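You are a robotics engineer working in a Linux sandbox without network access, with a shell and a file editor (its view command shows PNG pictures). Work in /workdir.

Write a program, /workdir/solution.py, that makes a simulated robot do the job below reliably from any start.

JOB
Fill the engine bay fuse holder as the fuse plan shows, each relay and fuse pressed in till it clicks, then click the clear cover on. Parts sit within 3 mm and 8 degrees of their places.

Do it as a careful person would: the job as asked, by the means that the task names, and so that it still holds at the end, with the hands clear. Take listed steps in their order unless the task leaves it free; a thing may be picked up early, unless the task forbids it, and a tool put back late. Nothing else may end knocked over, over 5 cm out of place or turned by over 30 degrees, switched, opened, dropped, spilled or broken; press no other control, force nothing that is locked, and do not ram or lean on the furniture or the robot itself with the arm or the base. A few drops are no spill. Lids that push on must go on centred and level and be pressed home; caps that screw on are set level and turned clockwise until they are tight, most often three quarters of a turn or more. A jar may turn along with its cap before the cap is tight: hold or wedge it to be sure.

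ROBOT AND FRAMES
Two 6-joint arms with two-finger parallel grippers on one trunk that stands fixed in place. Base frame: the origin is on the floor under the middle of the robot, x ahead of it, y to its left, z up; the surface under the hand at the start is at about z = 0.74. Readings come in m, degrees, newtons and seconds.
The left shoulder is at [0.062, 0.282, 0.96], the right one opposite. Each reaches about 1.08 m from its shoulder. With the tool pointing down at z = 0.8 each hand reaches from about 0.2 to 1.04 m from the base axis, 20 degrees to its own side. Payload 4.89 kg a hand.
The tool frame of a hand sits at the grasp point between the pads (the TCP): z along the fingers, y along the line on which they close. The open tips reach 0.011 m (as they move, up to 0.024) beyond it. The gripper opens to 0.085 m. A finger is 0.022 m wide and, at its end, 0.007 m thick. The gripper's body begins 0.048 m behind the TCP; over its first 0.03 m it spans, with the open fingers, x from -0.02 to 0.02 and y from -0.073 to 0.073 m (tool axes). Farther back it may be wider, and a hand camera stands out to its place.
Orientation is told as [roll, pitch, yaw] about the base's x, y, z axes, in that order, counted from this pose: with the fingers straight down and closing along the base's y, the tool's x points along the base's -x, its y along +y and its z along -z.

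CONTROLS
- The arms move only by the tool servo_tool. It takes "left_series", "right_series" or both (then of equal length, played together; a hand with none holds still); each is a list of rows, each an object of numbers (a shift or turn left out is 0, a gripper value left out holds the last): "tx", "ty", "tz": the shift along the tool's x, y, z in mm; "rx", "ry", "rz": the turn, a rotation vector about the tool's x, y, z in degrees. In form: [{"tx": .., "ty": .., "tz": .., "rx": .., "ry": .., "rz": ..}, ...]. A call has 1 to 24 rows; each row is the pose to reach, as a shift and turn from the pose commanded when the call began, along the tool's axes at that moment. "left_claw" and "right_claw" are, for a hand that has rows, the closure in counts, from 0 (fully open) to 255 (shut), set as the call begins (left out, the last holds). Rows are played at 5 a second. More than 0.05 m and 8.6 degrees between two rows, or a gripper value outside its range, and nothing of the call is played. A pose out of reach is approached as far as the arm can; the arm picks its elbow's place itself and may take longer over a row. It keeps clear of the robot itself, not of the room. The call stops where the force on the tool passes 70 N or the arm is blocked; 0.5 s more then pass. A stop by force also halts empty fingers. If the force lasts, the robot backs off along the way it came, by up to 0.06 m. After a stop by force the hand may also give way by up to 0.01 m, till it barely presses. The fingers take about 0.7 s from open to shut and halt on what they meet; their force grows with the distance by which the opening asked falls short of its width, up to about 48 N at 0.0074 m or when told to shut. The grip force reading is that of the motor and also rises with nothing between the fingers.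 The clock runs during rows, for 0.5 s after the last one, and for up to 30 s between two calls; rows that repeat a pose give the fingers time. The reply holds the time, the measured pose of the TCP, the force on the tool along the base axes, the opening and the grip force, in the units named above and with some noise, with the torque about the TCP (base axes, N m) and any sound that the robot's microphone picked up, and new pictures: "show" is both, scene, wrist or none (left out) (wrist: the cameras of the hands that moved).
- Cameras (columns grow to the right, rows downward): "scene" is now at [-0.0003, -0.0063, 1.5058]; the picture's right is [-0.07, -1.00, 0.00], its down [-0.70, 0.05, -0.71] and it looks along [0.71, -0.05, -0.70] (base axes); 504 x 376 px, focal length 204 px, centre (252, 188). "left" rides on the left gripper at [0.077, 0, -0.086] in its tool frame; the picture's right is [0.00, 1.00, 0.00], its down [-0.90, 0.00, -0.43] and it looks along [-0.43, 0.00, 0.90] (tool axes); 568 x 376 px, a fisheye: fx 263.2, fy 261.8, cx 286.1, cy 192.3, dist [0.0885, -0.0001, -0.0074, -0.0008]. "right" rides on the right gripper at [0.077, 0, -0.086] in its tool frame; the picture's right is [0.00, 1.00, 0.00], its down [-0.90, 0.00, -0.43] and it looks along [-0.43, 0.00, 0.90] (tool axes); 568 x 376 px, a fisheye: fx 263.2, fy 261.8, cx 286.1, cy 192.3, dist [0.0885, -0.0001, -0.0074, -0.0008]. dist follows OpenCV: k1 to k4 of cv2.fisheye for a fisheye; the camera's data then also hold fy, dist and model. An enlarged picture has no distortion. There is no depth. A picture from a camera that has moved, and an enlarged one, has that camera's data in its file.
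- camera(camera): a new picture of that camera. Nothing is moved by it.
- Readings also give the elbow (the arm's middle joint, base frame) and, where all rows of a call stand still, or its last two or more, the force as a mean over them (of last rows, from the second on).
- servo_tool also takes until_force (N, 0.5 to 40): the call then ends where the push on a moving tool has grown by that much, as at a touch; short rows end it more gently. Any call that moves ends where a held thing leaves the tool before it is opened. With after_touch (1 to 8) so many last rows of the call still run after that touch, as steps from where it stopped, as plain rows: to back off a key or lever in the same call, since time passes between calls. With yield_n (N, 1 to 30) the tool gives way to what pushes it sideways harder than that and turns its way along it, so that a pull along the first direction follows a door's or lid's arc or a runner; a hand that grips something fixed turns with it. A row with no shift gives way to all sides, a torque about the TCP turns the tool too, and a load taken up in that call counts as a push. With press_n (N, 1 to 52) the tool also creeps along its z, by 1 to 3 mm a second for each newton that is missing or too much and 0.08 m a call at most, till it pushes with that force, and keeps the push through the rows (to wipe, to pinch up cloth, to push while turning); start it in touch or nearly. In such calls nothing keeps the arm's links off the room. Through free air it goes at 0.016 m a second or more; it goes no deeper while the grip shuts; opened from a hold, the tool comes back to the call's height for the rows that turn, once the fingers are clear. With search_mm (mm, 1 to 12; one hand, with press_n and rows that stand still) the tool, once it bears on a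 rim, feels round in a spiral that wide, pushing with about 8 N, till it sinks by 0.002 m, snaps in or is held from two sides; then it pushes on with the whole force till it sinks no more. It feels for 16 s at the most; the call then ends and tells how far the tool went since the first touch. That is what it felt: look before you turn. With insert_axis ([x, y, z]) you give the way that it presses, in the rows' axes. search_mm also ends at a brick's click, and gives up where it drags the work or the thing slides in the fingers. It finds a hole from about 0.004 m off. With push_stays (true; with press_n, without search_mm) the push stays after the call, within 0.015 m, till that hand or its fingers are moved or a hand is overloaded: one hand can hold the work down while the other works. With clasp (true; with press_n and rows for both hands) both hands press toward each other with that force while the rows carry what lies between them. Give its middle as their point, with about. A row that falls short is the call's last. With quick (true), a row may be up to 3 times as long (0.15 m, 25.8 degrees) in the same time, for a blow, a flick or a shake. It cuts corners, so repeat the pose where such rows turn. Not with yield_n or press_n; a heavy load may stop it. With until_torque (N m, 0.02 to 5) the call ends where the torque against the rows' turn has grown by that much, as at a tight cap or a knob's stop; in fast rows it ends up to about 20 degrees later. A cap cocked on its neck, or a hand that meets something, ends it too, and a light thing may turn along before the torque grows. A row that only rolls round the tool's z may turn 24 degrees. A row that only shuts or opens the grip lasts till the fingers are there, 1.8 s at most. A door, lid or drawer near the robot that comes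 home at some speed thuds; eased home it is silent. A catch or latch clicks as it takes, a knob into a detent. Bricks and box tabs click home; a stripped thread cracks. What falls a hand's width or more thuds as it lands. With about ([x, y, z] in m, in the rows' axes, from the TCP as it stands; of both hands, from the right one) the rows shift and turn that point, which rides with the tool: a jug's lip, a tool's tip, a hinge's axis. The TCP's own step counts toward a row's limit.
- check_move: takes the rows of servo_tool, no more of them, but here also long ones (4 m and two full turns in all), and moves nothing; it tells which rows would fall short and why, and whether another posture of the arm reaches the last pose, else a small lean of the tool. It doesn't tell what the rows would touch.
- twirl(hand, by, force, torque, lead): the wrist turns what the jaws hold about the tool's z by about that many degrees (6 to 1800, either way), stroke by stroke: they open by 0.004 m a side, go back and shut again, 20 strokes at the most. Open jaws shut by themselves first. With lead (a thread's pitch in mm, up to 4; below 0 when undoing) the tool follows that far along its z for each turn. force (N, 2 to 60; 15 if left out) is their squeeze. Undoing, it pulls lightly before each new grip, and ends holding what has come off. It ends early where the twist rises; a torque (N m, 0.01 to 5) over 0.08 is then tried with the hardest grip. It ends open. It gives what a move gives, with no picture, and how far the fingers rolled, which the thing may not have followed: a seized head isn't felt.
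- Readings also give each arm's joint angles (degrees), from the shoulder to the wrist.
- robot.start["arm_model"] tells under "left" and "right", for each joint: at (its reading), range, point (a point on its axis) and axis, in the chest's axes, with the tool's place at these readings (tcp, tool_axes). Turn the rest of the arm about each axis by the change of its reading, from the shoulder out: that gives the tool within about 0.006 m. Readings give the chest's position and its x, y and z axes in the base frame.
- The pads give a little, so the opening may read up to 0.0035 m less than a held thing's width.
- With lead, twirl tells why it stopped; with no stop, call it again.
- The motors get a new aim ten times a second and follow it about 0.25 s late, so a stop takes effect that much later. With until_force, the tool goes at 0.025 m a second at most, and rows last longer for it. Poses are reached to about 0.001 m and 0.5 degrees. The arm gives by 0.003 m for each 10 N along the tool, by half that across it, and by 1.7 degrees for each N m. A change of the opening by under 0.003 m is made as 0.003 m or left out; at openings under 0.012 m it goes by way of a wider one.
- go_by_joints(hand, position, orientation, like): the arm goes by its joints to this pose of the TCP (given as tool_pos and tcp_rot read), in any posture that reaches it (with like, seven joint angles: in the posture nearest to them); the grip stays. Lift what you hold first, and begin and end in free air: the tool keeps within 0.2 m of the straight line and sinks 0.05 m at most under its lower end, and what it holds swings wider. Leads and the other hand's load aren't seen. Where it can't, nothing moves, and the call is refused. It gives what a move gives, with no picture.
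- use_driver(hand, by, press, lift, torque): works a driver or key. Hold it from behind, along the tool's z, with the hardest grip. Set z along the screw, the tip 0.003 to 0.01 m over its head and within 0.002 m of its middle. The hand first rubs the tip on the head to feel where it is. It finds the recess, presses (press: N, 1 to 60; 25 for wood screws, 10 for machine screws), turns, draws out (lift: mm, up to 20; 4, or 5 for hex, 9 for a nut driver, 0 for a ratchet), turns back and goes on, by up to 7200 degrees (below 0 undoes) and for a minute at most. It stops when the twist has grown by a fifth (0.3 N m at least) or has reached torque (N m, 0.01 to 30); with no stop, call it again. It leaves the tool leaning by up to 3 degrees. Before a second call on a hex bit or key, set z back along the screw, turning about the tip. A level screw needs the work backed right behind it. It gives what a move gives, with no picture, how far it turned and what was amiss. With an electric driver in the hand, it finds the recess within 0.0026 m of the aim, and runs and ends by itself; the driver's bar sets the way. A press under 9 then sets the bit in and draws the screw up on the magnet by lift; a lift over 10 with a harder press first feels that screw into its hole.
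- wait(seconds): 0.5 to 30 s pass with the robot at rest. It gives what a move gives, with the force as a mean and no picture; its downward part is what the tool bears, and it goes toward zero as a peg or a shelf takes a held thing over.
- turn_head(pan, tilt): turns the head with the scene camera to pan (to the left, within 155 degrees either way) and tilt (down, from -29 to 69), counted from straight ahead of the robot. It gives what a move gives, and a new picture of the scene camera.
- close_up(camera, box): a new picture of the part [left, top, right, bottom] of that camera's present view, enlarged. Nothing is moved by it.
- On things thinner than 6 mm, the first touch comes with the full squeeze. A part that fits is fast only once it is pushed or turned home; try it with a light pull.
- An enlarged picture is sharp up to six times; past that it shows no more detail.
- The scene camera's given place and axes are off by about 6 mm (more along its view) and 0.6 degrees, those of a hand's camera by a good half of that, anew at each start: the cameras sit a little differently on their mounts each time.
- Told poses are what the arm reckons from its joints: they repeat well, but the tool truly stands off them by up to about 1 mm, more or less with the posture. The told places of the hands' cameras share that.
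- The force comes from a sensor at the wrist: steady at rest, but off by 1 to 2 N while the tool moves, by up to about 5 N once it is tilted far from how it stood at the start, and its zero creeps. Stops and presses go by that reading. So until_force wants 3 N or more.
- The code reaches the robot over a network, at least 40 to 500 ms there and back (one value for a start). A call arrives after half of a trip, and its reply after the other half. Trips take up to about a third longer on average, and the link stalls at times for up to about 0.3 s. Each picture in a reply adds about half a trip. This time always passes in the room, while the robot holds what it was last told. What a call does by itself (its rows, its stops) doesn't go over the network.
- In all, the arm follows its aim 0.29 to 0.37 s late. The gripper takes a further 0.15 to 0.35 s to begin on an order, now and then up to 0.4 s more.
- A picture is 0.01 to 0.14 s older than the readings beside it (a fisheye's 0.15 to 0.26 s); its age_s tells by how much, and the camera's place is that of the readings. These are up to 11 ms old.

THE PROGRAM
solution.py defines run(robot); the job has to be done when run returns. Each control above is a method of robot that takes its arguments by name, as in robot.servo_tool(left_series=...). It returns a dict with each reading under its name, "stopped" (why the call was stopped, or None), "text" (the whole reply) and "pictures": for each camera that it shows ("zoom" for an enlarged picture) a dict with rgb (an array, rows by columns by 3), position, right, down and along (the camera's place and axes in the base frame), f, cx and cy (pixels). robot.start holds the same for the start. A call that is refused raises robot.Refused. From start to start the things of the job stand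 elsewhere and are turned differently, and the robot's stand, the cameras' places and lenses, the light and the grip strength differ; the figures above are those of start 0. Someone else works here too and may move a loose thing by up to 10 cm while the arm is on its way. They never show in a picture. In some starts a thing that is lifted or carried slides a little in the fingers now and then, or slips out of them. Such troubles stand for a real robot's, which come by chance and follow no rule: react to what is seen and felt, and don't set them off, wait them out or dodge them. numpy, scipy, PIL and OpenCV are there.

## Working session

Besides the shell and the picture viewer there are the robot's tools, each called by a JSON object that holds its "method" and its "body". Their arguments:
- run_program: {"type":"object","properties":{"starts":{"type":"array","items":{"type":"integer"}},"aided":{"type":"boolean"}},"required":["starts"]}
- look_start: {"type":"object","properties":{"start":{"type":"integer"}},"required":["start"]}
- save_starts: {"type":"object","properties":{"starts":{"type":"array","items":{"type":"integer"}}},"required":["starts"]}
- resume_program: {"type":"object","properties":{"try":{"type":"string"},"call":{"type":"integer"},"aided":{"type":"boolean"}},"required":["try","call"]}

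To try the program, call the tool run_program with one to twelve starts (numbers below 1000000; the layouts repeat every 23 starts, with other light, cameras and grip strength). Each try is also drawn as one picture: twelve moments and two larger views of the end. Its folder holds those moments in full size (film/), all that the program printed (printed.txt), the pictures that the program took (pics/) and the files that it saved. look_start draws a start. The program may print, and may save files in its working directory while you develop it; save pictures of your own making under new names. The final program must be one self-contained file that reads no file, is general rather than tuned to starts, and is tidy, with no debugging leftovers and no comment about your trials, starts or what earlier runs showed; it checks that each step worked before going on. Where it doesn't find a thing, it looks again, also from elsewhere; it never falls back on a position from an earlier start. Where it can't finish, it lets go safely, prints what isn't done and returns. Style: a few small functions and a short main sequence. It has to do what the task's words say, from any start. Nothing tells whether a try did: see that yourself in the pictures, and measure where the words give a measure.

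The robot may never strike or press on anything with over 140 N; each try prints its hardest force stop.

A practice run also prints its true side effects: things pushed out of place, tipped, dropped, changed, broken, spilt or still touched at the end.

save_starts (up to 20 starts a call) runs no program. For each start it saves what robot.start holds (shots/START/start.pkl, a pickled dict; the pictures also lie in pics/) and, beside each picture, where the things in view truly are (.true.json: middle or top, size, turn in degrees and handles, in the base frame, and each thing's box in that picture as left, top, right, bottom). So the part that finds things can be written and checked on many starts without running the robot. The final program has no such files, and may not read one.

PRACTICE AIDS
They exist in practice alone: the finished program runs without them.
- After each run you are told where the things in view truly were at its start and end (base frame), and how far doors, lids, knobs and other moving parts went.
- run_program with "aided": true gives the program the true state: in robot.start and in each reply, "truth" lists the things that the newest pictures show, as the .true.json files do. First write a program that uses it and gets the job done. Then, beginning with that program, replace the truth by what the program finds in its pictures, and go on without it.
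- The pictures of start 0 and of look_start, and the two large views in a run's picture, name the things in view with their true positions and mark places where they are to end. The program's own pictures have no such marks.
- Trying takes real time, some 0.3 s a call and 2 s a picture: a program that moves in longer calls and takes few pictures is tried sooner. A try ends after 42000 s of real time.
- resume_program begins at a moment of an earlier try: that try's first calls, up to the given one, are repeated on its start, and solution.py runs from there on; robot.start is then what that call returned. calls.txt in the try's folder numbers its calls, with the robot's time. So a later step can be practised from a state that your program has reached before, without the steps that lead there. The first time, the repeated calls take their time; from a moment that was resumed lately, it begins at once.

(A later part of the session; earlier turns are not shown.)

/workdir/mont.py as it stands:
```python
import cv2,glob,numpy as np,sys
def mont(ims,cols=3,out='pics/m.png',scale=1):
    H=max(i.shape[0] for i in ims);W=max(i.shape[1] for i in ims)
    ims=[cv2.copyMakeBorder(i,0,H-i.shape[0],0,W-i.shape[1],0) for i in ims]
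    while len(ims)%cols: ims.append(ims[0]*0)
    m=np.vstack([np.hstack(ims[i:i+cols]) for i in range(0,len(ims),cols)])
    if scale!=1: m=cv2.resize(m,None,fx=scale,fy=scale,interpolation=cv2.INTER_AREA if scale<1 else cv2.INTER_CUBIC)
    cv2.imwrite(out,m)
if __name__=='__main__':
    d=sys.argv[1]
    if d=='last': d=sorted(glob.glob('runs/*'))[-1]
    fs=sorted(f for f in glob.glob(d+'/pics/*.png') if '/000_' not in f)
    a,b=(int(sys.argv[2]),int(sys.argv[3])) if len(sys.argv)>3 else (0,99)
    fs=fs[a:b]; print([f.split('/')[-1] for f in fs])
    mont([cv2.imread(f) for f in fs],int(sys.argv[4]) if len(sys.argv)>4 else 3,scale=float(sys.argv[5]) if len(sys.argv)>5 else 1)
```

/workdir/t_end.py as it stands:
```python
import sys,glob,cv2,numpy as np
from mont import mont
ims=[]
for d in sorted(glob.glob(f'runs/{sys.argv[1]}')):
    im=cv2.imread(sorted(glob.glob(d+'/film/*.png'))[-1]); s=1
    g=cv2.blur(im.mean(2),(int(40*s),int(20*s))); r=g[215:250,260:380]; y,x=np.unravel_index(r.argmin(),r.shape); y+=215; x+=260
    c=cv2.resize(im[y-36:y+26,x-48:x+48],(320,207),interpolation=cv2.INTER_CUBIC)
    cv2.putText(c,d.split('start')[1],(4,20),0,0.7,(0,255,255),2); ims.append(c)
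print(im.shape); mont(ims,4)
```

{"method": "run_program", "body": {"starts": [1104,1105,1106,1107,1108,1109,1110,1111,1112,1113,1114,1115]}}

```text
start 1104: the program ran to its end; ended at 2072 s after 779 calls; force stops 0; side effects: none; picture: runs/028_start1104/film.png
truly, at the start (base frame, m): black cube relay middle [0.743, -0.325, 0.752], turned -41.0 degrees; black cube relay middle [0.754, -0.16, 0.752], turned 2.0 degrees; grey cube relay middle [0.671, -0.433, 0.752], turned -88.0 degrees; orange cube relay middle [0.641, -0.027, 0.752], turned -174.0 degrees; grey cube relay middle [0.652, -0.152, 0.752], turned -108.0 degrees; orange cube relay middle [0.768, -0.226, 0.752], turned 41.0 degrees; red cartridge fuse middle [0.784, 0.343, 0.748], turned -170.0 degrees; green cartridge fuse middle [0.935, 0.14, 0.748], turned 133.0 degrees; blue cartridge fuse middle [0.791, 0.213, 0.748], turned 37.0 degrees; yellow cartridge fuse middle [0.738, 0.263, 0.748], turned -13.0 degrees; pink cartridge fuse middle [0.797, 0.073, 0.748], turned 152.0 degrees; blue cartridge fuse middle [0.715, -0.075, 0.748], turned 16.0 degrees; green cartridge fuse middle [0.667, 0.197, 0.748], turned 37.0 degrees; pink cartridge fuse middle [0.67, 0.064, 0.748], turned 8.0 degrees; red cartridge fuse middle [0.68, 0.39, 0.748], turned -120.0 degrees; yellow cartridge fuse middle [0.99, 0.291, 0.748], turned 68.0 degrees
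truly, at the end (base frame, m): black cube relay middle [0.912, 0.021, 0.792], turned -90.0 degrees; black cube relay middle [0.912, -0.015, 0.792], turned -90.0 degrees; grey cube relay middle [0.912, -0.051, 0.792], turned -90.0 degrees; orange cube relay middle [0.912, -0.088, 0.792], turned -90.0 degrees; grey cube relay middle [0.912, -0.125, 0.792], turned -90.0 degrees; orange cube relay middle [0.912, -0.162, 0.792], turned -90.0 degrees; red cartridge fuse middle [0.862, 0.021, 0.79], turned -90.0 degrees; green cartridge fuse middle [0.818, -0.161, 0.79], turned -91.0 degrees; blue cartridge fuse middle [0.862, -0.161, 0.79], turned -90.0 degrees; yellow cartridge fuse middle [0.818, -0.088, 0.79], turned -90.0 degrees; pink cartridge fuse middle [0.818, -0.015, 0.79], turned -90.0 degrees; blue cartridge fuse middle [0.862, -0.052, 0.79], turned -91.0 degrees; green cartridge fuse middle [0.818, 0.021, 0.79], turned -90.0 degrees; pink cartridge fuse middle [0.862, -0.125, 0.79], turned -91.0 degrees; red cartridge fuse middle [0.818, -0.052, 0.79], turned -90.0 degrees; yellow cartridge fuse middle [0.862, -0.088, 0.79], turned -90.0 degrees
Looking again: the black relay is not where it was.
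Looking again: the right arm was held up: stopped in row 10 (right hand): the held thing left the tool; the commanded pose is now the measured one.
Looking again: the right arm was held up: stopped in row 6 (right hand): the held thing left the tool; the commanded pose is now the measured one.
Looking again: the left arm was held up: stopped in row 13 (left hand): the held thing left the tool; the commanded pose is now the measured one.
Looking again: the clear cover does not enter its seat.
The holder is filled and the cover is on.

start 1105: the program ran to its end; ended at 2015 s after 772 calls; force stops 0; side effects: none; picture: runs/028_start1105/film.png
truly, at the start (base frame, m): black cube relay middle [0.738, -0.293, 0.752], turned 159.0 degrees; black cube relay middle [0.695, -0.121, 0.752], turned -46.0 degrees; grey cube relay middle [0.648, 0.004, 0.752], turned -130.0 degrees; orange cube relay middle [0.728, -0.201, 0.752], turned -72.0 degrees; grey cube relay middle [0.715, -0.052, 0.752], turned -29.0 degrees; orange cube relay middle [0.72, -0.414, 0.752], turned 4.0 degrees; red cartridge fuse middle [0.76, 0.141, 0.748], turned 128.0 degrees; blue cartridge fuse middle [0.801, 0.222, 0.748], turned -68.0 degrees; yellow cartridge fuse middle [0.86, 0.25, 0.748], turned -170.0 degrees; pink cartridge fuse middle [0.766, 0.419, 0.748], turned -73.0 degrees; blue cartridge fuse middle [0.795, 0.316, 0.748], turned -37.0 degrees; green cartridge fuse middle [0.709, 0.528, 0.748], turned -114.0 degrees; pink cartridge fuse middle [1.042, 0.23, 0.748], turned 65.0 degrees; red cartridge fuse middle [0.748, 0.058, 0.748], turned 158.0 degrees; yellow cartridge fuse middle [0.674, 0.405, 0.748], turned 151.0 degrees; pink cartridge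 fuse middle [0.883, 0.393, 0.748], turned 40.0 degrees
truly, at the end (base frame, m): black cube relay middle [0.912, 0.084, 0.792], turned -90.0 degrees; black cube relay middle [0.912, 0.121, 0.792], turned -90.0 degrees; grey cube relay middle [0.912, 0.049, 0.792], turned -90.0 degrees; orange cube relay middle [0.912, -0.061, 0.792], turned -90.0 degrees; grey cube relay middle [0.912, -0.024, 0.792], turned -90.0 degrees; orange cube relay middle [0.912, 0.012, 0.792], turned -90.0 degrees; red cartridge fuse middle [0.818, 0.048, 0.79], turned -90.0 degrees; green cartridge fuse middle [0.862, 0.085, 0.79], turned -90.0 degrees; blue cartridge fuse middle [0.862, 0.048, 0.79], turned -90.0 degrees; yellow cartridge fuse middle [0.818, 0.012, 0.79], turned -90.0 degrees; pink cartridge fuse middle [0.818, -0.025, 0.79], turned -90.0 degrees; blue cartridge fuse middle [0.862, -0.061, 0.79], turned -90.0 degrees; green cartridge fuse middle [0.818, 0.121, 0.79], turned -90.0 degrees; pink cartridge fuse middle [0.818, 0.085, 0.79], turned -90.0 degrees; red cartridge fuse middle [0.862, 0.121, 0.79], turned -90.0 degrees; yellow cartridge fuse middle [0.862, 0.012, 0.791], turned -90.0 degrees
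Looking again: the green fuse is not where it was.
Looking again: the right arm was held up: stopped in row 10 (right hand): the held thing left the tool; the commanded pose is now the measured one.
Looking again: the right arm was held up: stopped in row 15 (right hand): the held thing left the tool; the commanded pose is now the measured one.
Looking again: the left arm was held up: stopped in row 13 (left hand): the held thing left the tool; the commanded pose is now the measured one.
Looking again: the left arm was held up: stopped in row 13 (left hand): the held thing left the tool; the commanded pose is now the measured one.
The holder is filled and the cover is on.

start 1106: the program ran to its end; ended at 1597 s after 578 calls; force stops 0; side effects: none; picture: runs/028_start1106/film.png
truly, at the start (base frame, m): black cube relay middle [0.702, -0.3, 0.752], turned -135.0 degrees; black cube relay middle [0.7, -0.018, 0.752], turned 170.0 degrees; grey cube relay middle [0.669, -0.231, 0.752], turned 163.0 degrees; orange cube relay middle [0.718, -0.149, 0.752], turned 5.0 degrees; grey cube relay middle [0.643, -0.021, 0.752], turned -122.0 degrees; orange cube relay middle [0.61, -0.312, 0.752], turned 143.0 degrees; red cartridge fuse middle [0.812, 0.308, 0.748], turned -64.0 degrees; green cartridge fuse middle [0.809, 0.186, 0.748], turned 27.0 degrees; blue cartridge fuse middle [0.963, 0.334, 0.748], turned -179.0 degrees; yellow cartridge fuse middle [0.758, 0.052, 0.748], turned 143.0 degrees; pink cartridge fuse middle [0.687, 0.058, 0.748], turned -153.0 degrees; blue cartridge fuse middle [0.763, 0.1, 0.748], turned 80.0 degrees; green cartridge fuse middle [0.694, 0.187, 0.748], turned 112.0 degrees; pink cartridge fuse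 middle [0.864, 0.238, 0.748], turned 91.0 degrees; red cartridge fuse middle [0.699, 0.537, 0.748], turned 79.0 degrees; yellow cartridge fuse middle [0.657, 0.11, 0.748], turned -75.0 degrees
truly, at the end (base frame, m): black cube relay middle [0.912, 0.085, 0.792], turned -90.0 degrees; black cube relay middle [0.912, 0.121, 0.792], turned -90.0 degrees; grey cube relay middle [0.912, -0.025, 0.792], turned -90.0 degrees; orange cube relay middle [0.912, -0.061, 0.792], turned -90.0 degrees; grey cube relay middle [0.912, 0.048, 0.792], turned -90.0 degrees; orange cube relay middle [0.912, 0.012, 0.792], turned -90.0 degrees; red cartridge fuse middle [0.862, 0.121, 0.79], turned -90.0 degrees; green cartridge fuse middle [0.818, 0.121, 0.79], turned -90.0 degrees; blue cartridge fuse middle [0.862, -0.061, 0.79], turned -90.0 degrees; yellow cartridge fuse middle [0.862, 0.012, 0.79], turned -89.0 degrees; pink cartridge fuse middle [0.818, -0.025, 0.79], turned -89.0 degrees; blue cartridge fuse middle [0.862, 0.048, 0.79], turned -90.0 degrees; green cartridge fuse middle [0.862, 0.085, 0.79], turned -90.0 degrees; pink cartridge fuse middle [0.862, -0.025, 0.79], turned -90.0 degrees; red cartridge fuse middle [0.818, 0.048, 0.79], turned -90.0 degrees; yellow cartridge fuse middle [0.818, 0.012, 0.79], turned -90.0 degrees
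The holder is filled and the cover is on.

start 1107: the program ran to its end; ended at 1569 s after 598 calls; force stops 0; side effects: none; picture: runs/028_start1107/film.png
truly, at the start (base frame, m): black cube relay middle [0.696, 0.078, 0.752], turned -61.0 degrees; black cube relay middle [0.676, -0.113, 0.752], turned -90.0 degrees; grey cube relay middle [0.634, 0.007, 0.752], turned -121.0 degrees; orange cube relay middle [0.727, -0.251, 0.752], turned -64.0 degrees; grey cube relay middle [0.845, -0.407, 0.752], turned -108.0 degrees; orange cube relay middle [0.765, -0.022, 0.752], turned -163.0 degrees; red cartridge fuse middle [0.708, 0.259, 0.748], turned 127.0 degrees; green cartridge fuse middle [1.027, 0.455, 0.748], turned 130.0 degrees; blue cartridge fuse middle [0.952, 0.554, 0.748], turned -174.0 degrees; yellow cartridge fuse middle [0.87, 0.445, 0.748], turned -81.0 degrees; pink cartridge fuse middle [0.679, 0.436, 0.748], turned -97.0 degrees; blue cartridge fuse middle [0.875, 0.345, 0.748], turned 113.0 degrees; green cartridge fuse middle [0.987, 0.179, 0.748], turned -161.0 degrees; pink cartridge fuse middle [0.662, 0.498, 0.748], turned -76.0 degrees; red cartridge fuse middle [0.74, 0.171, 0.748], turned -124.0 degrees; yellow cartridge fuse middle [0.644, 0.126, 0.748], turned 86.0 degrees
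truly, at the end (base frame, m): black cube relay middle [0.912, 0.171, 0.792], turned -90.0 degrees; black cube relay middle [0.912, 0.135, 0.792], turned -90.0 degrees; grey cube relay middle [0.912, 0.098, 0.792], turned -90.0 degrees; orange cube relay middle [0.912, -0.011, 0.792], turned -90.0 degrees; grey cube relay middle [0.912, 0.025, 0.792], turned -90.0 degrees; orange cube relay middle [0.912, 0.062, 0.792], turned -90.0 degrees; red cartridge fuse middle [0.862, 0.171, 0.79], turned -91.0 degrees; green cartridge fuse middle [0.818, -0.011, 0.79], turned -90.0 degrees; blue cartridge fuse middle [0.862, -0.011, 0.79], turned -91.0 degrees; yellow cartridge fuse middle [0.818, 0.062, 0.79], turned -90.0 degrees; pink cartridge fuse middle [0.818, 0.135, 0.79], turned -90.0 degrees; blue cartridge fuse middle [0.862, 0.098, 0.79], turned -90.0 degrees; green cartridge fuse middle [0.818, 0.171, 0.79], turned -90.0 degrees; pink cartridge fuse middle [0.818, 0.025, 0.79], turned -91.0 degrees; red cartridge fuse middle [0.818, 0.098, 0.79], turned -90.0 degrees; yellow cartridge fuse middle [0.862, 0.062, 0.79], turned -90.0 degrees
The holder is filled and the cover is on.

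start 1108: the program ran to its end; ended at 1736 s after 656 calls; force stops 0; side effects: none; picture: runs/028_start1108/film.png
truly, at the start (base frame, m): black cube relay middle [0.695, -0.575, 0.752], turned 162.0 degrees; black cube relay middle [0.627, -0.354, 0.752], turned 142.0 degrees; grey cube relay middle [0.732, -0.324, 0.752], turned -15.0 degrees; orange cube relay middle [0.808, -0.25, 0.752], turned 111.0 degrees; grey cube relay middle [0.717, -0.165, 0.752], turned 179.0 degrees; orange cube relay middle [0.704, -0.409, 0.752], turned -129.0 degrees; red cartridge fuse middle [0.965, 0.1, 0.748], turned 49.0 degrees; green cartridge fuse middle [0.673, -0.05, 0.748], turned 66.0 degrees; blue cartridge fuse middle [0.768, 0.118, 0.748], turned 27.0 degrees; yellow cartridge fuse middle [0.913, 0.08, 0.748], turned 133.0 degrees; pink cartridge fuse middle [0.701, 0.027, 0.748], turned -59.0 degrees; blue cartridge fuse middle [0.764, 0.05, 0.748], turned -99.0 degrees; green cartridge fuse middle [0.736, -0.077, 0.748], turned -71.0 degrees; pink cartridge fuse middle [0.9, 0.151, 0.748], turned -69.0 degrees; red cartridge fuse middle [0.923, 0.301, 0.748], turned -162.0 degrees; yellow cartridge fuse middle [0.633, -0.002, 0.748], turned 89.0 degrees
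truly, at the end (base frame, m): black cube relay middle [0.912, 0.021, 0.792], turned -90.0 degrees; black cube relay middle [0.912, -0.015, 0.792], turned -90.0 degrees; grey cube relay middle [0.912, -0.051, 0.792], turned -90.0 degrees; orange cube relay middle [0.912, -0.089, 0.792], turned -90.0 degrees; grey cube relay middle [0.912, -0.125, 0.792], turned -90.0 degrees; orange cube relay middle [0.912, -0.161, 0.792], turned -90.0 degrees; red cartridge fuse middle [0.862, 0.021, 0.79], turned -90.0 degrees; green cartridge fuse middle [0.862, -0.015, 0.79], turned -90.0 degrees; blue cartridge fuse middle [0.862, -0.161, 0.79], turned -90.0 degrees; yellow cartridge fuse middle [0.818, -0.088, 0.79], turned -91.0 degrees; pink cartridge fuse middle [0.862, -0.125, 0.79], turned -90.0 degrees; blue cartridge fuse middle [0.862, -0.052, 0.79], turned -91.0 degrees; green cartridge fuse middle [0.818, -0.161, 0.79], turned -90.0 degrees; pink cartridge fuse middle [0.818, -0.015, 0.79], turned -91.0 degrees; red cartridge fuse middle [0.818, -0.052, 0.79], turned -90.0 degrees; yellow cartridge fuse middle [0.862, -0.088, 0.791], turned -90.0 degrees
Looking again: the right arm was held up: stopped in row 6 (right hand): the held thing left the tool; the commanded pose is now the measured one.
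The holder is filled and the cover is on.

start 1109: the program ran to its end; ended at 1681 s after 582 calls; force stops 0; side effects: none; picture: runs/028_start1109/film.png
truly, at the start (base frame, m): black cube relay middle [0.676, -0.23, 0.752], turned -129.0 degrees; black cube relay middle [0.705, -0.403, 0.752], turned 96.0 degrees; grey cube relay middle [0.739, -0.198, 0.752], turned 4.0 degrees; orange cube relay middle [0.678, 0.091, 0.752], turned 128.0 degrees; grey cube relay middle [0.857, -0.38, 0.752], turned 11.0 degrees; orange cube relay middle [0.694, -0.034, 0.752], turned 103.0 degrees; red cartridge fuse middle [0.992, 0.242, 0.748], turned 128.0 degrees; green cartridge fuse middle [0.761, 0.402, 0.748], turned 27.0 degrees; blue cartridge fuse middle [0.706, 0.503, 0.748], turned 177.0 degrees; yellow cartridge fuse middle [0.692, 0.342, 0.748], turned 156.0 degrees; pink cartridge fuse middle [0.74, 0.162, 0.748], turned 17.0 degrees; blue cartridge fuse middle [0.741, 0.303, 0.748], turned -9.0 degrees; green cartridge fuse middle [0.695, 0.289, 0.748], turned -108.0 degrees; pink cartridge fuse middle [0.651, 0.014, 0.748], turned -87.0 degrees; red cartridge fuse middle [0.755, 0.007, 0.748], turned -126.0 degrees; yellow cartridge fuse middle [0.656, 0.241, 0.748], turned -31.0 degrees
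truly, at the end (base frame, m): black cube relay middle [0.912, 0.171, 0.792], turned -90.0 degrees; black cube relay middle [0.912, 0.135, 0.792], turned -90.0 degrees; grey cube relay middle [0.912, 0.098, 0.793], turned -90.0 degrees; orange cube relay middle [0.912, 0.061, 0.792], turned -90.0 degrees; grey cube relay middle [0.912, 0.025, 0.792], turned -90.0 degrees; orange cube relay middle [0.912, -0.011, 0.792], turned -90.0 degrees; red cartridge fuse middle [0.862, 0.171, 0.79], turned -90.0 degrees; green cartridge fuse middle [0.818, 0.171, 0.79], turned -89.0 degrees; blue cartridge fuse middle [0.862, -0.011, 0.79], turned -89.0 degrees; yellow cartridge fuse middle [0.862, 0.062, 0.79], turned -89.0 degrees; pink cartridge fuse middle [0.818, 0.025, 0.79], turned -89.0 degrees; blue cartridge fuse middle [0.862, 0.098, 0.79], turned -89.0 degrees; green cartridge fuse middle [0.862, 0.135, 0.79], turned -89.0 degrees; pink cartridge fuse middle [0.862, 0.025, 0.79], turned -89.0 degrees; red cartridge fuse middle [0.818, 0.098, 0.79], turned -90.0 degrees; yellow cartridge fuse middle [0.818, 0.062, 0.79], turned -90.0 degrees
The holder is filled and the cover is on.

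start 1110: the program ran to its end; ended at 1592 s after 612 calls; force stops 0; side effects: none; picture: runs/028_start1110/film.png
truly, at the start (base frame, m): black cube relay middle [0.929, -0.173, 0.752], turned -99.0 degrees; black cube relay middle [0.756, -0.15, 0.752], turned -156.0 degrees; grey cube relay middle [0.696, -0.048, 0.752], turned -179.0 degrees; orange cube relay middle [0.752, -0.03, 0.752], turned -178.0 degrees; grey cube relay middle [0.68, -0.227, 0.752], turned 36.0 degrees; orange cube relay middle [0.747, -0.454, 0.752], turned 108.0 degrees; red cartridge fuse middle [0.753, 0.352, 0.748], turned 105.0 degrees; green cartridge fuse middle [0.919, 0.196, 0.748], turned -148.0 degrees; blue cartridge fuse middle [0.717, 0.059, 0.748], turned -28.0 degrees; yellow cartridge fuse middle [0.744, 0.43, 0.748], turned -35.0 degrees; pink cartridge fuse middle [0.681, 0.287, 0.748], turned -165.0 degrees; blue cartridge fuse middle [0.805, 0.384, 0.748], turned 147.0 degrees; green cartridge fuse middle [0.663, 0.206, 0.748], turned -179.0 degrees; pink cartridge fuse middle [0.842, 0.546, 0.748], turned -21.0 degrees; red cartridge fuse middle [0.905, 0.418, 0.748], turned 42.0 degrees; yellow cartridge fuse middle [0.783, 0.187, 0.748], turned 129.0 degrees
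truly, at the end (base frame, m): black cube relay middle [0.912, 0.122, 0.792], turned -90.0 degrees; black cube relay middle [0.912, 0.085, 0.792], turned -90.0 degrees; grey cube relay middle [0.912, 0.049, 0.792], turned -90.0 degrees; orange cube relay middle [0.912, -0.061, 0.792], turned -90.0 degrees; grey cube relay middle [0.912, -0.025, 0.792], turned -90.0 degrees; orange cube relay middle [0.912, 0.012, 0.792], turned -90.0 degrees; red cartridge fuse middle [0.862, 0.121, 0.79], turned -90.0 degrees; green cartridge fuse middle [0.862, 0.085, 0.79], turned -90.0 degrees; blue cartridge fuse middle [0.862, 0.048, 0.79], turned -90.0 degrees; yellow cartridge fuse middle [0.818, 0.012, 0.79], turned -90.0 degrees; pink cartridge fuse middle [0.818, 0.085, 0.79], turned -90.0 degrees; blue cartridge fuse middle [0.862, -0.061, 0.791], turned -90.0 degrees; green cartridge fuse middle [0.818, 0.121, 0.79], turned -90.0 degrees; pink cartridge fuse middle [0.818, -0.025, 0.791], turned -90.0 degrees; red cartridge fuse middle [0.818, 0.048, 0.79], turned -90.0 degrees; yellow cartridge fuse middle [0.862, 0.012, 0.79], turned -90.0 degrees
The holder is filled and the cover is on.

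start 1111: the program ran to its end; ended at 1890 s after 656 calls; force stops 0; side effects: none; picture: runs/028_start1111/film.png
truly, at the start (base frame, m): black cube relay middle [0.715, -0.204, 0.752], turned 69.0 degrees; black cube relay middle [0.66, -0.3, 0.752], turned -104.0 degrees; grey cube relay middle [0.851, -0.301, 0.752], turned 88.0 degrees; orange cube relay middle [0.976, -0.195, 0.752], turned 152.0 degrees; grey cube relay middle [0.679, -0.417, 0.752], turned -92.0 degrees; orange cube relay middle [0.738, -0.518, 0.752], turned -30.0 degrees; red cartridge fuse middle [0.633, 0.237, 0.748], turned 8.0 degrees; green cartridge fuse middle [0.76, 0.102, 0.748], turned -146.0 degrees; blue cartridge fuse middle [0.733, 0.37, 0.748], turned -113.0 degrees; yellow cartridge fuse middle [0.734, -0.093, 0.748], turned -64.0 degrees; pink cartridge fuse middle [0.639, 0.166, 0.748], turned 132.0 degrees; blue cartridge fuse middle [0.857, 0.37, 0.748], turned -102.0 degrees; green cartridge fuse middle [0.925, 0.174, 0.748], turned 61.0 degrees; pink cartridge fuse middle [1.029, 0.144, 0.748], turned 23.0 degrees; red cartridge fuse middle [0.833, 0.3, 0.748], turned 37.0 degrees; yellow cartridge fuse middle [0.717, 0.237, 0.748], turned -100.0 degrees
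truly, at the end (base frame, m): black cube relay middle [0.912, -0.015, 0.792], turned -90.0 degrees; black cube relay middle [0.912, 0.021, 0.792], turned -90.0 degrees; grey cube relay middle [0.912, -0.052, 0.792], turned -90.0 degrees; orange cube relay middle [0.912, -0.162, 0.792], turned -90.0 degrees; grey cube relay middle [0.912, -0.125, 0.792], turned -90.0 degrees; orange cube relay middle [0.912, -0.089, 0.792], turned -90.0 degrees; red cartridge fuse middle [0.862, 0.021, 0.79], turned -90.0 degrees; green cartridge fuse middle [0.818, -0.161, 0.79], turned -90.0 degrees; blue cartridge fuse middle [0.862, -0.052, 0.79], turned -90.0 degrees; yellow cartridge fuse middle [0.818, -0.088, 0.79], turned -90.0 degrees; pink cartridge fuse middle [0.862, -0.125, 0.79], turned -90.0 degrees; blue cartridge fuse middle [0.862, -0.161, 0.79], turned -90.0 degrees; green cartridge fuse middle [0.862, -0.015, 0.79], turned -90.0 degrees; pink cartridge fuse middle [0.818, -0.015, 0.79], turned -90.0 degrees; red cartridge fuse middle [0.818, -0.052, 0.79], turned -90.0 degrees; yellow cartridge fuse middle [0.862, -0.088, 0.79], turned -90.0 degrees
The holder is filled and the cover is on.

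start 1112: the program ran to its end; ended at 1744 s after 646 calls; force stops 0; side effects: none; picture: runs/028_start1112/film.png
truly, at the start (base frame, m): black cube relay middle [0.77, -0.386, 0.752], turned 3.0 degrees; black cube relay middle [0.951, -0.175, 0.752], turned -98.0 degrees; grey cube relay middle [0.663, -0.245, 0.752], turned 24.0 degrees; orange cube relay middle [0.661, 0.089, 0.752], turned 158.0 degrees; grey cube relay middle [0.753, -0.501, 0.752], turned 98.0 degrees; orange cube relay middle [0.74, -0.121, 0.752], turned 148.0 degrees; red cartridge fuse middle [0.77, 0.017, 0.748], turned -174.0 degrees; green cartridge fuse middle [0.912, 0.439, 0.748], turned 106.0 degrees; blue cartridge fuse middle [0.679, 0.142, 0.748], turned -82.0 degrees; yellow cartridge fuse middle [0.729, -0.032, 0.748], turned 33.0 degrees; pink cartridge fuse middle [0.765, 0.336, 0.748], turned -86.0 degrees; blue cartridge fuse middle [0.825, 0.401, 0.748], turned 24.0 degrees; green cartridge fuse middle [0.672, 0.252, 0.748], turned 172.0 degrees; pink cartridge fuse middle [0.641, 0.426, 0.748], turned -78.0 degrees; red cartridge fuse middle [0.992, 0.204, 0.748], turned -75.0 degrees; yellow cartridge fuse middle [0.833, 0.184, 0.748], turned -35.0 degrees
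truly, at the end (base frame, m): black cube relay middle [0.912, 0.035, 0.792], turned -90.0 degrees; black cube relay middle [0.912, 0.071, 0.792], turned -90.0 degrees; grey cube relay middle [0.912, -0.074, 0.792], turned -90.0 degrees; orange cube relay middle [0.912, -0.111, 0.792], turned -90.0 degrees; grey cube relay middle [0.912, -0.002, 0.792], turned -90.0 degrees; orange cube relay middle [0.912, -0.038, 0.792], turned -90.0 degrees; red cartridge fuse middle [0.818, -0.002, 0.79], turned -90.0 degrees; green cartridge fuse middle [0.818, -0.111, 0.79], turned -90.0 degrees; blue cartridge fuse middle [0.862, -0.002, 0.79], turned -90.0 degrees; yellow cartridge fuse middle [0.862, -0.038, 0.79], turned -90.0 degrees; pink cartridge fuse middle [0.818, 0.035, 0.79], turned -90.0 degrees; blue cartridge fuse middle [0.862, -0.111, 0.79], turned -90.0 degrees; green cartridge fuse middle [0.862, 0.035, 0.79], turned -90.0 degrees; pink cartridge fuse middle [0.818, -0.075, 0.79], turned -90.0 degrees; red cartridge fuse middle [0.862, 0.071, 0.79], turned -90.0 degrees; yellow cartridge fuse middle [0.818, -0.038, 0.79], turned -90.0 degrees
The holder is filled and the cover is on.

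start 1113: the program ran to its end; ended at 1716 s after 657 calls; force stops 0; side effects: none; picture: runs/028_start1113/film.png
truly, at the start (base frame, m): black cube relay middle [0.766, -0.293, 0.752], turned -20.0 degrees; black cube relay middle [0.745, -0.079, 0.752], turned 142.0 degrees; grey cube relay middle [0.714, -0.143, 0.752], turned -94.0 degrees; orange cube relay middle [0.8, -0.359, 0.752], turned -76.0 degrees; grey cube relay middle [0.644, -0.117, 0.752], turned 1.0 degrees; orange cube relay middle [0.678, -0.227, 0.752], turned 110.0 degrees; red cartridge fuse middle [0.728, 0.339, 0.748], turned -27.0 degrees; green cartridge fuse middle [0.826, 0.297, 0.748], turned 20.0 degrees; blue cartridge fuse middle [0.729, 0.042, 0.748], turned 123.0 degrees; yellow cartridge fuse middle [1.005, 0.144, 0.748], turned -119.0 degrees; pink cartridge fuse middle [0.898, 0.435, 0.748], turned 137.0 degrees; blue cartridge fuse middle [0.67, -0.057, 0.748], turned -14.0 degrees; green cartridge fuse middle [0.646, 0.209, 0.748], turned -80.0 degrees; pink cartridge fuse middle [0.934, 0.377, 0.748], turned -157.0 degrees; red cartridge fuse middle [0.815, 0.2, 0.748], turned 56.0 degrees; yellow cartridge fuse middle [0.774, 0.257, 0.748], turned 74.0 degrees
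truly, at the end (base frame, m): black cube relay middle [0.912, -0.016, 0.792], turned -90.0 degrees; black cube relay middle [0.912, 0.021, 0.792], turned -90.0 degrees; grey cube relay middle [0.912, -0.052, 0.792], turned -90.0 degrees; orange cube relay middle [0.912, -0.089, 0.792], turned -90.0 degrees; grey cube relay middle [0.912, -0.125, 0.792], turned -90.0 degrees; orange cube relay middle [0.912, -0.161, 0.792], turned -90.0 degrees; red cartridge fuse middle [0.862, 0.021, 0.79], turned -90.0 degrees; green cartridge fuse middle [0.818, -0.161, 0.79], turned -90.0 degrees; blue cartridge fuse middle [0.862, -0.052, 0.79], turned -90.0 degrees; yellow cartridge fuse middle [0.818, -0.088, 0.79], turned -90.0 degrees; pink cartridge fuse middle [0.818, -0.125, 0.79], turned -90.0 degrees; blue cartridge fuse middle [0.862, -0.161, 0.79], turned -90.0 degrees; green cartridge fuse middle [0.862, -0.015, 0.79], turned -90.0 degrees; pink cartridge fuse middle [0.818, -0.015, 0.79], turned -90.0 degrees; red cartridge fuse middle [0.818, -0.052, 0.79], turned -90.0 degrees; yellow cartridge fuse middle [0.862, -0.088, 0.79], turned -90.0 degrees
Looking again: the left arm was held up: stopped in row 10 (left hand): the held thing left the tool; the commanded pose is now the measured one.
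Looking again: the right arm was held up: stopped in row 6 (right hand): the held thing left the tool; the commanded pose is now the measured one.
The holder is filled and the cover is on.

start 1114: the program ran to its end; ended at 2129 s after 728 calls; force stops 0; side effects: none; picture: runs/028_start1114/film.png
truly, at the start (base frame, m): black cube relay middle [0.655, -0.38, 0.752], turned -62.0 degrees; black cube relay middle [0.811, -0.179, 0.752], turned 92.0 degrees; grey cube relay middle [0.652, -0.475, 0.752], turned 80.0 degrees; orange cube relay middle [0.733, -0.332, 0.752], turned -176.0 degrees; grey cube relay middle [0.658, -0.184, 0.752], turned 62.0 degrees; orange cube relay middle [0.725, -0.109, 0.752], turned -168.0 degrees; red cartridge fuse middle [0.748, 0.369, 0.748], turned -40.0 degrees; green cartridge fuse middle [0.996, 0.223, 0.748], turned -19.0 degrees; blue cartridge fuse middle [0.73, 0.206, 0.748], turned -106.0 degrees; yellow cartridge fuse middle [0.853, 0.205, 0.748], turned -122.0 degrees; pink cartridge fuse middle [0.844, 0.303, 0.748], turned -68.0 degrees; blue cartridge fuse middle [0.874, 0.485, 0.748], turned -83.0 degrees; green cartridge fuse middle [0.666, 0.032, 0.748], turned 39.0 degrees; pink cartridge fuse middle [0.936, 0.485, 0.748], turned 154.0 degrees; red cartridge fuse middle [0.749, -0.038, 0.748], turned 112.0 degrees; yellow cartridge fuse middle [0.735, 0.147, 0.748], turned -166.0 degrees
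truly, at the end (base frame, m): black cube relay middle [0.912, 0.035, 0.792], turned -90.0 degrees; black cube relay middle [0.912, 0.071, 0.792], turned -90.0 degrees; grey cube relay middle [0.912, -0.002, 0.792], turned -90.0 degrees; orange cube relay middle [0.912, -0.038, 0.792], turned -90.0 degrees; grey cube relay middle [0.912, -0.074, 0.792], turned -90.0 degrees; orange cube relay middle [0.912, -0.111, 0.792], turned -90.0 degrees; red cartridge fuse middle [0.862, 0.071, 0.79], turned -90.0 degrees; green cartridge fuse middle [0.862, 0.035, 0.79], turned -90.0 degrees; blue cartridge fuse middle [0.862, -0.002, 0.791], turned -90.0 degrees; yellow cartridge fuse middle [0.862, -0.038, 0.79], turned -91.0 degrees; pink cartridge fuse middle [0.862, -0.075, 0.79], turned -90.0 degrees; blue cartridge fuse middle [0.862, -0.111, 0.79], turned -90.0 degrees; green cartridge fuse middle [0.818, 0.071, 0.79], turned -90.0 degrees; pink cartridge fuse middle [0.818, -0.075, 0.79], turned -90.0 degrees; red cartridge fuse middle [0.818, -0.002, 0.79], turned -90.0 degrees; yellow cartridge fuse middle [0.818, -0.038, 0.79], turned -90.0 degrees
The holder is filled and the cover is on.

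start 1115: the program ran to its end; ended at 1932 s after 645 calls; force stops 0; side effects: none; picture: runs/028_start1115/film.png
truly, at the start (base frame, m): black cube relay middle [0.642, -0.037, 0.752], turned -32.0 degrees; black cube relay middle [0.729, 0.128, 0.752], turned -123.0 degrees; grey cube relay middle [0.757, 0.02, 0.752], turned -175.0 degrees; orange cube relay middle [0.715, -0.13, 0.752], turned 50.0 degrees; grey cube relay middle [0.808, -0.057, 0.752], turned 85.0 degrees; orange cube relay middle [0.725, -0.049, 0.752], turned -163.0 degrees; red cartridge fuse middle [0.791, 0.391, 0.748], turned -80.0 degrees; green cartridge fuse middle [0.795, 0.324, 0.748], turned -133.0 degrees; blue cartridge fuse middle [0.976, 0.32, 0.748], turned 63.0 degrees; yellow cartridge fuse middle [0.657, 0.29, 0.748], turned -15.0 degrees; pink cartridge fuse middle [0.9, 0.465, 0.748], turned 137.0 degrees; blue cartridge fuse middle [0.897, 0.313, 0.748], turned 59.0 degrees; green cartridge fuse middle [0.963, 0.447, 0.748], turned 3.0 degrees; red cartridge fuse middle [0.685, 0.371, 0.748], turned -163.0 degrees; yellow cartridge fuse middle [0.674, 0.468, 0.748], turned 123.0 degrees; pink cartridge fuse middle [0.73, 0.23, 0.748], turned -39.0 degrees
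truly, at the end (base frame, m): black cube relay middle [0.912, 0.184, 0.792], turned -90.0 degrees; black cube relay middle [0.912, 0.221, 0.792], turned -90.0 degrees; grey cube relay middle [0.912, 0.148, 0.792], turned -90.0 degrees; orange cube relay middle [0.912, 0.038, 0.792], turned -90.0 degrees; grey cube relay middle [0.912, 0.076, 0.792], turned -90.0 degrees; orange cube relay middle [0.912, 0.112, 0.792], turned -90.0 degrees; red cartridge fuse middle [0.818, 0.148, 0.79], turned -89.0 degrees; green cartridge fuse middle [0.862, 0.185, 0.79], turned -90.0 degrees; blue cartridge fuse middle [0.862, 0.039, 0.79], turned -90.0 degrees; yellow cartridge fuse middle [0.862, 0.112, 0.79], turned -90.0 degrees; pink cartridge fuse middle [0.818, 0.075, 0.79], turned -90.0 degrees; blue cartridge fuse middle [0.862, 0.148, 0.79], turned -90.0 degrees; green cartridge fuse middle [0.818, 0.039, 0.79], turned -90.0 degrees; pink cartridge fuse middle [0.862, 0.075, 0.79], turned -90.0 degrees; red cartridge fuse middle [0.862, 0.221, 0.79], turned -90.0 degrees; yellow cartridge fuse middle [0.818, 0.112, 0.79], turned -90.0 degrees
The holder is filled and the cover is on.
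```

```bash
cd /workdir && md5sum solution.py /tmp/solution_final2.py runs/028_start1104/solution.py && python t_end.py '028_*' && echo "slips: $(cat runs/028_*/printed.txt | grep -c 'left the tool')" && grep -c 'left the tool' runs/028_*/printed.txt && grep -hv -e 'left the tool' runs/028_*/printed.txt | sort | uniq -c
```

```text
7844c1291a53dfe2474943e7317c8a5a  solution.py
7844c1291a53dfe2474943e7317c8a5a  /tmp/solution_final2.py
7844c1291a53dfe2474943e7317c8a5a  runs/028_start1104/solution.py
(400, 640, 3)
slips: 10
runs/028_start1104/printed.txt:3
runs/028_start1105/printed.txt:4
runs/028_start1106/printed.txt:0
runs/028_start1107/printed.txt:0
runs/028_start1108/printed.txt:1
runs/028_start1109/printed.txt:0
runs/028_start1110/printed.txt:0
runs/028_start1111/printed.txt:0
runs/028_start1112/printed.txt:0
runs/028_start1113/printed.txt:2
runs/028_start1114/printed.txt:0
runs/028_start1115/printed.txt:0
      1 Looking again: the black relay is not where it was.
      1 Looking again: the clear cover does not enter its seat.
      1 Looking again: the green fuse is not where it was.
     12 The holder is filled and the cover is on.
```

View /workdir/pics/m.png

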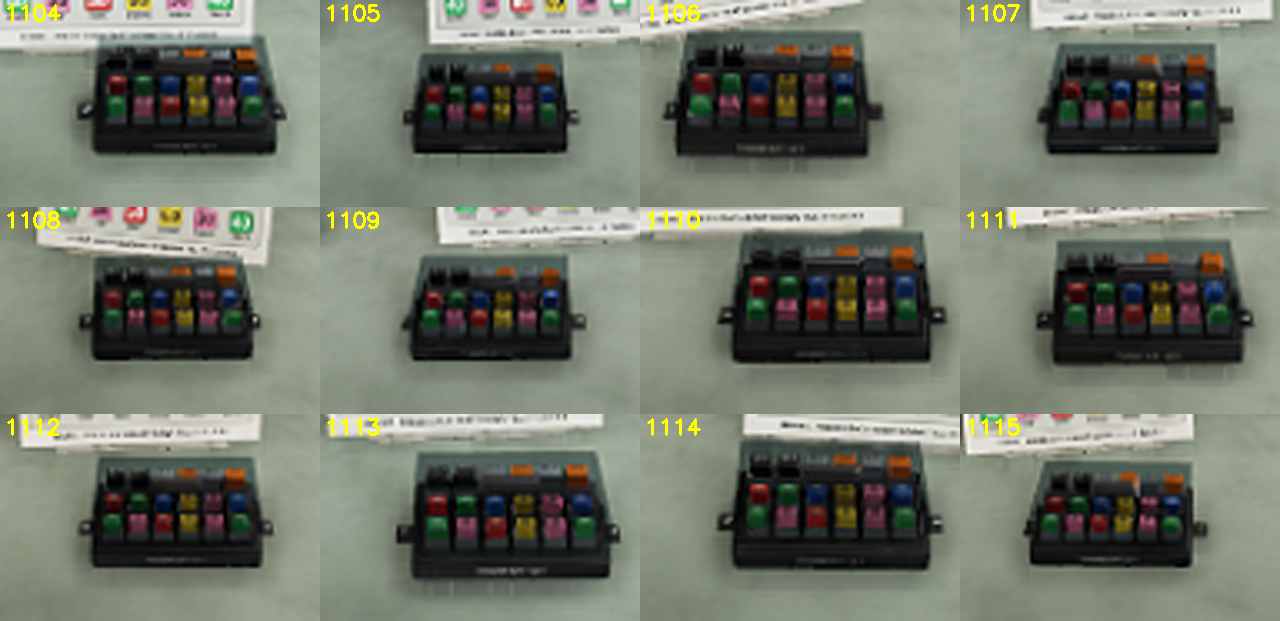

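View /workdir/runs/028_start1104/film.png

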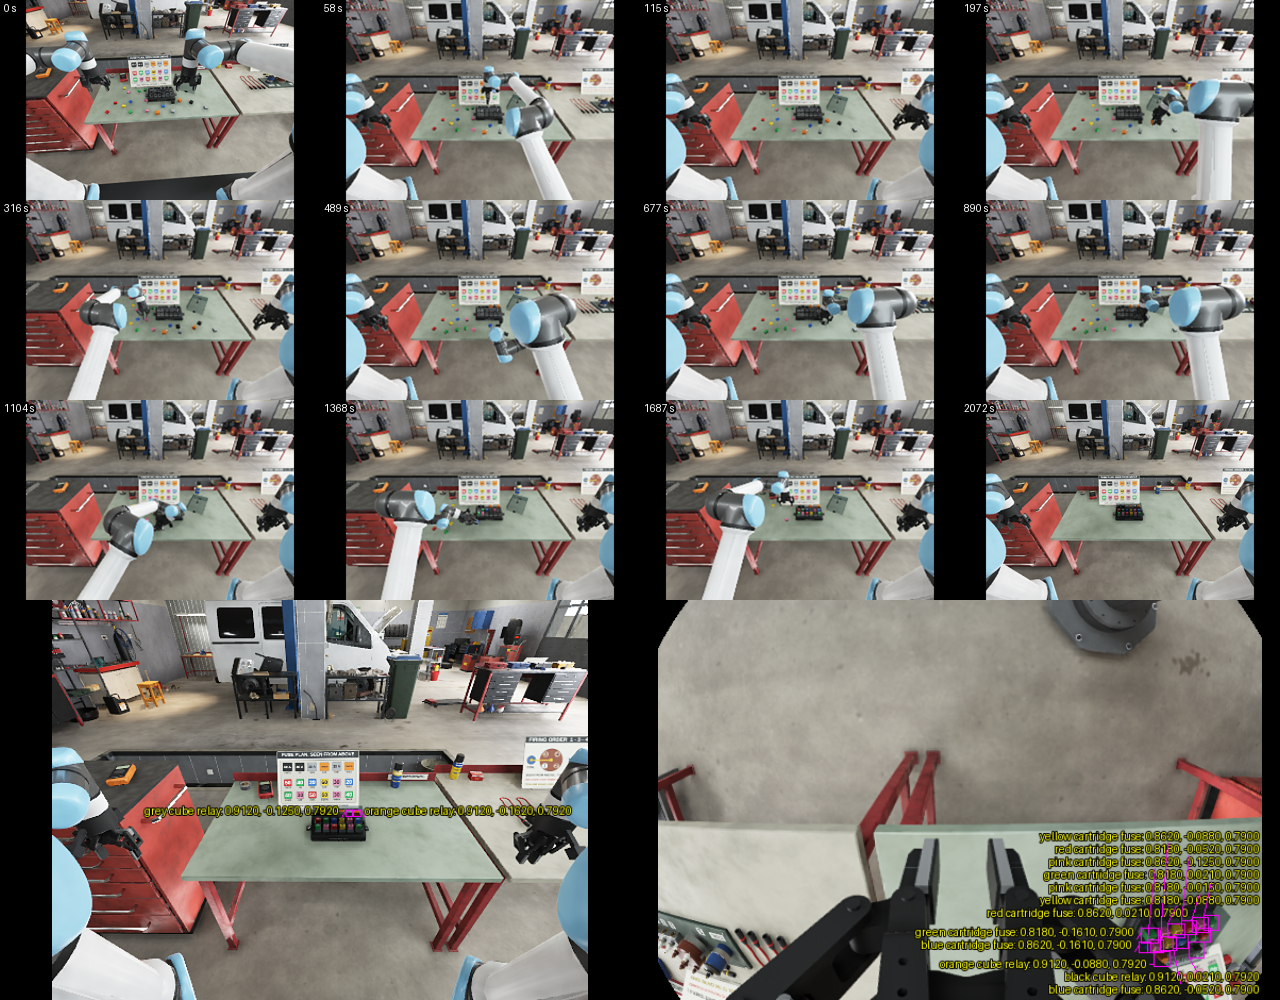

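```bash
cd /workdir && tail -14 runs/028_start1104/calls.txt; echo; tail -12 runs/028_start1106/calls.txt; cat > src/y_diag.py <<'E'
def run(robot):
    s=robot.start
    print([l for l in s.get('text','').split('\n') if not l.startswith(('left','right','chest','head'))], s['right_tool_pos'], s['right_force'])
    robot.close_up(camera='scene',box=[215,165,325,245])
E
ls runs/028_start1104/pics | tail -4
```

```text
766 2037.9 s servo_tool
767 2039.7 s servo_tool
768 2045.5 s servo_tool
769 2049.1 s servo_tool
770 2050.4 s servo_tool
771 2053.6 s servo_tool
772 2055.5 s servo_tool
773 2057.5 s servo_tool
774 2059.4 s servo_tool
775 2061.4 s servo_tool
776 2063.8 s servo_tool
777 2065.4 s servo_tool
778 2070.8 s servo_tool
779 2072.1 s servo_tool

567 1565.9 s servo_tool
568 1567.8 s servo_tool
569 1573.7 s servo_tool
570 1577.2 s servo_tool
571 1578.6 s servo_tool
572 1581.8 s servo_tool
573 1583.8 s servo_tool
574 1585.9 s servo_tool
575 1588.4 s servo_tool
576 1590.1 s servo_tool
577 1595.7 s servo_tool
578 1597.2 s servo_tool
827_zoom.json
827_zoom.png
830_zoom.json
830_zoom.png
```

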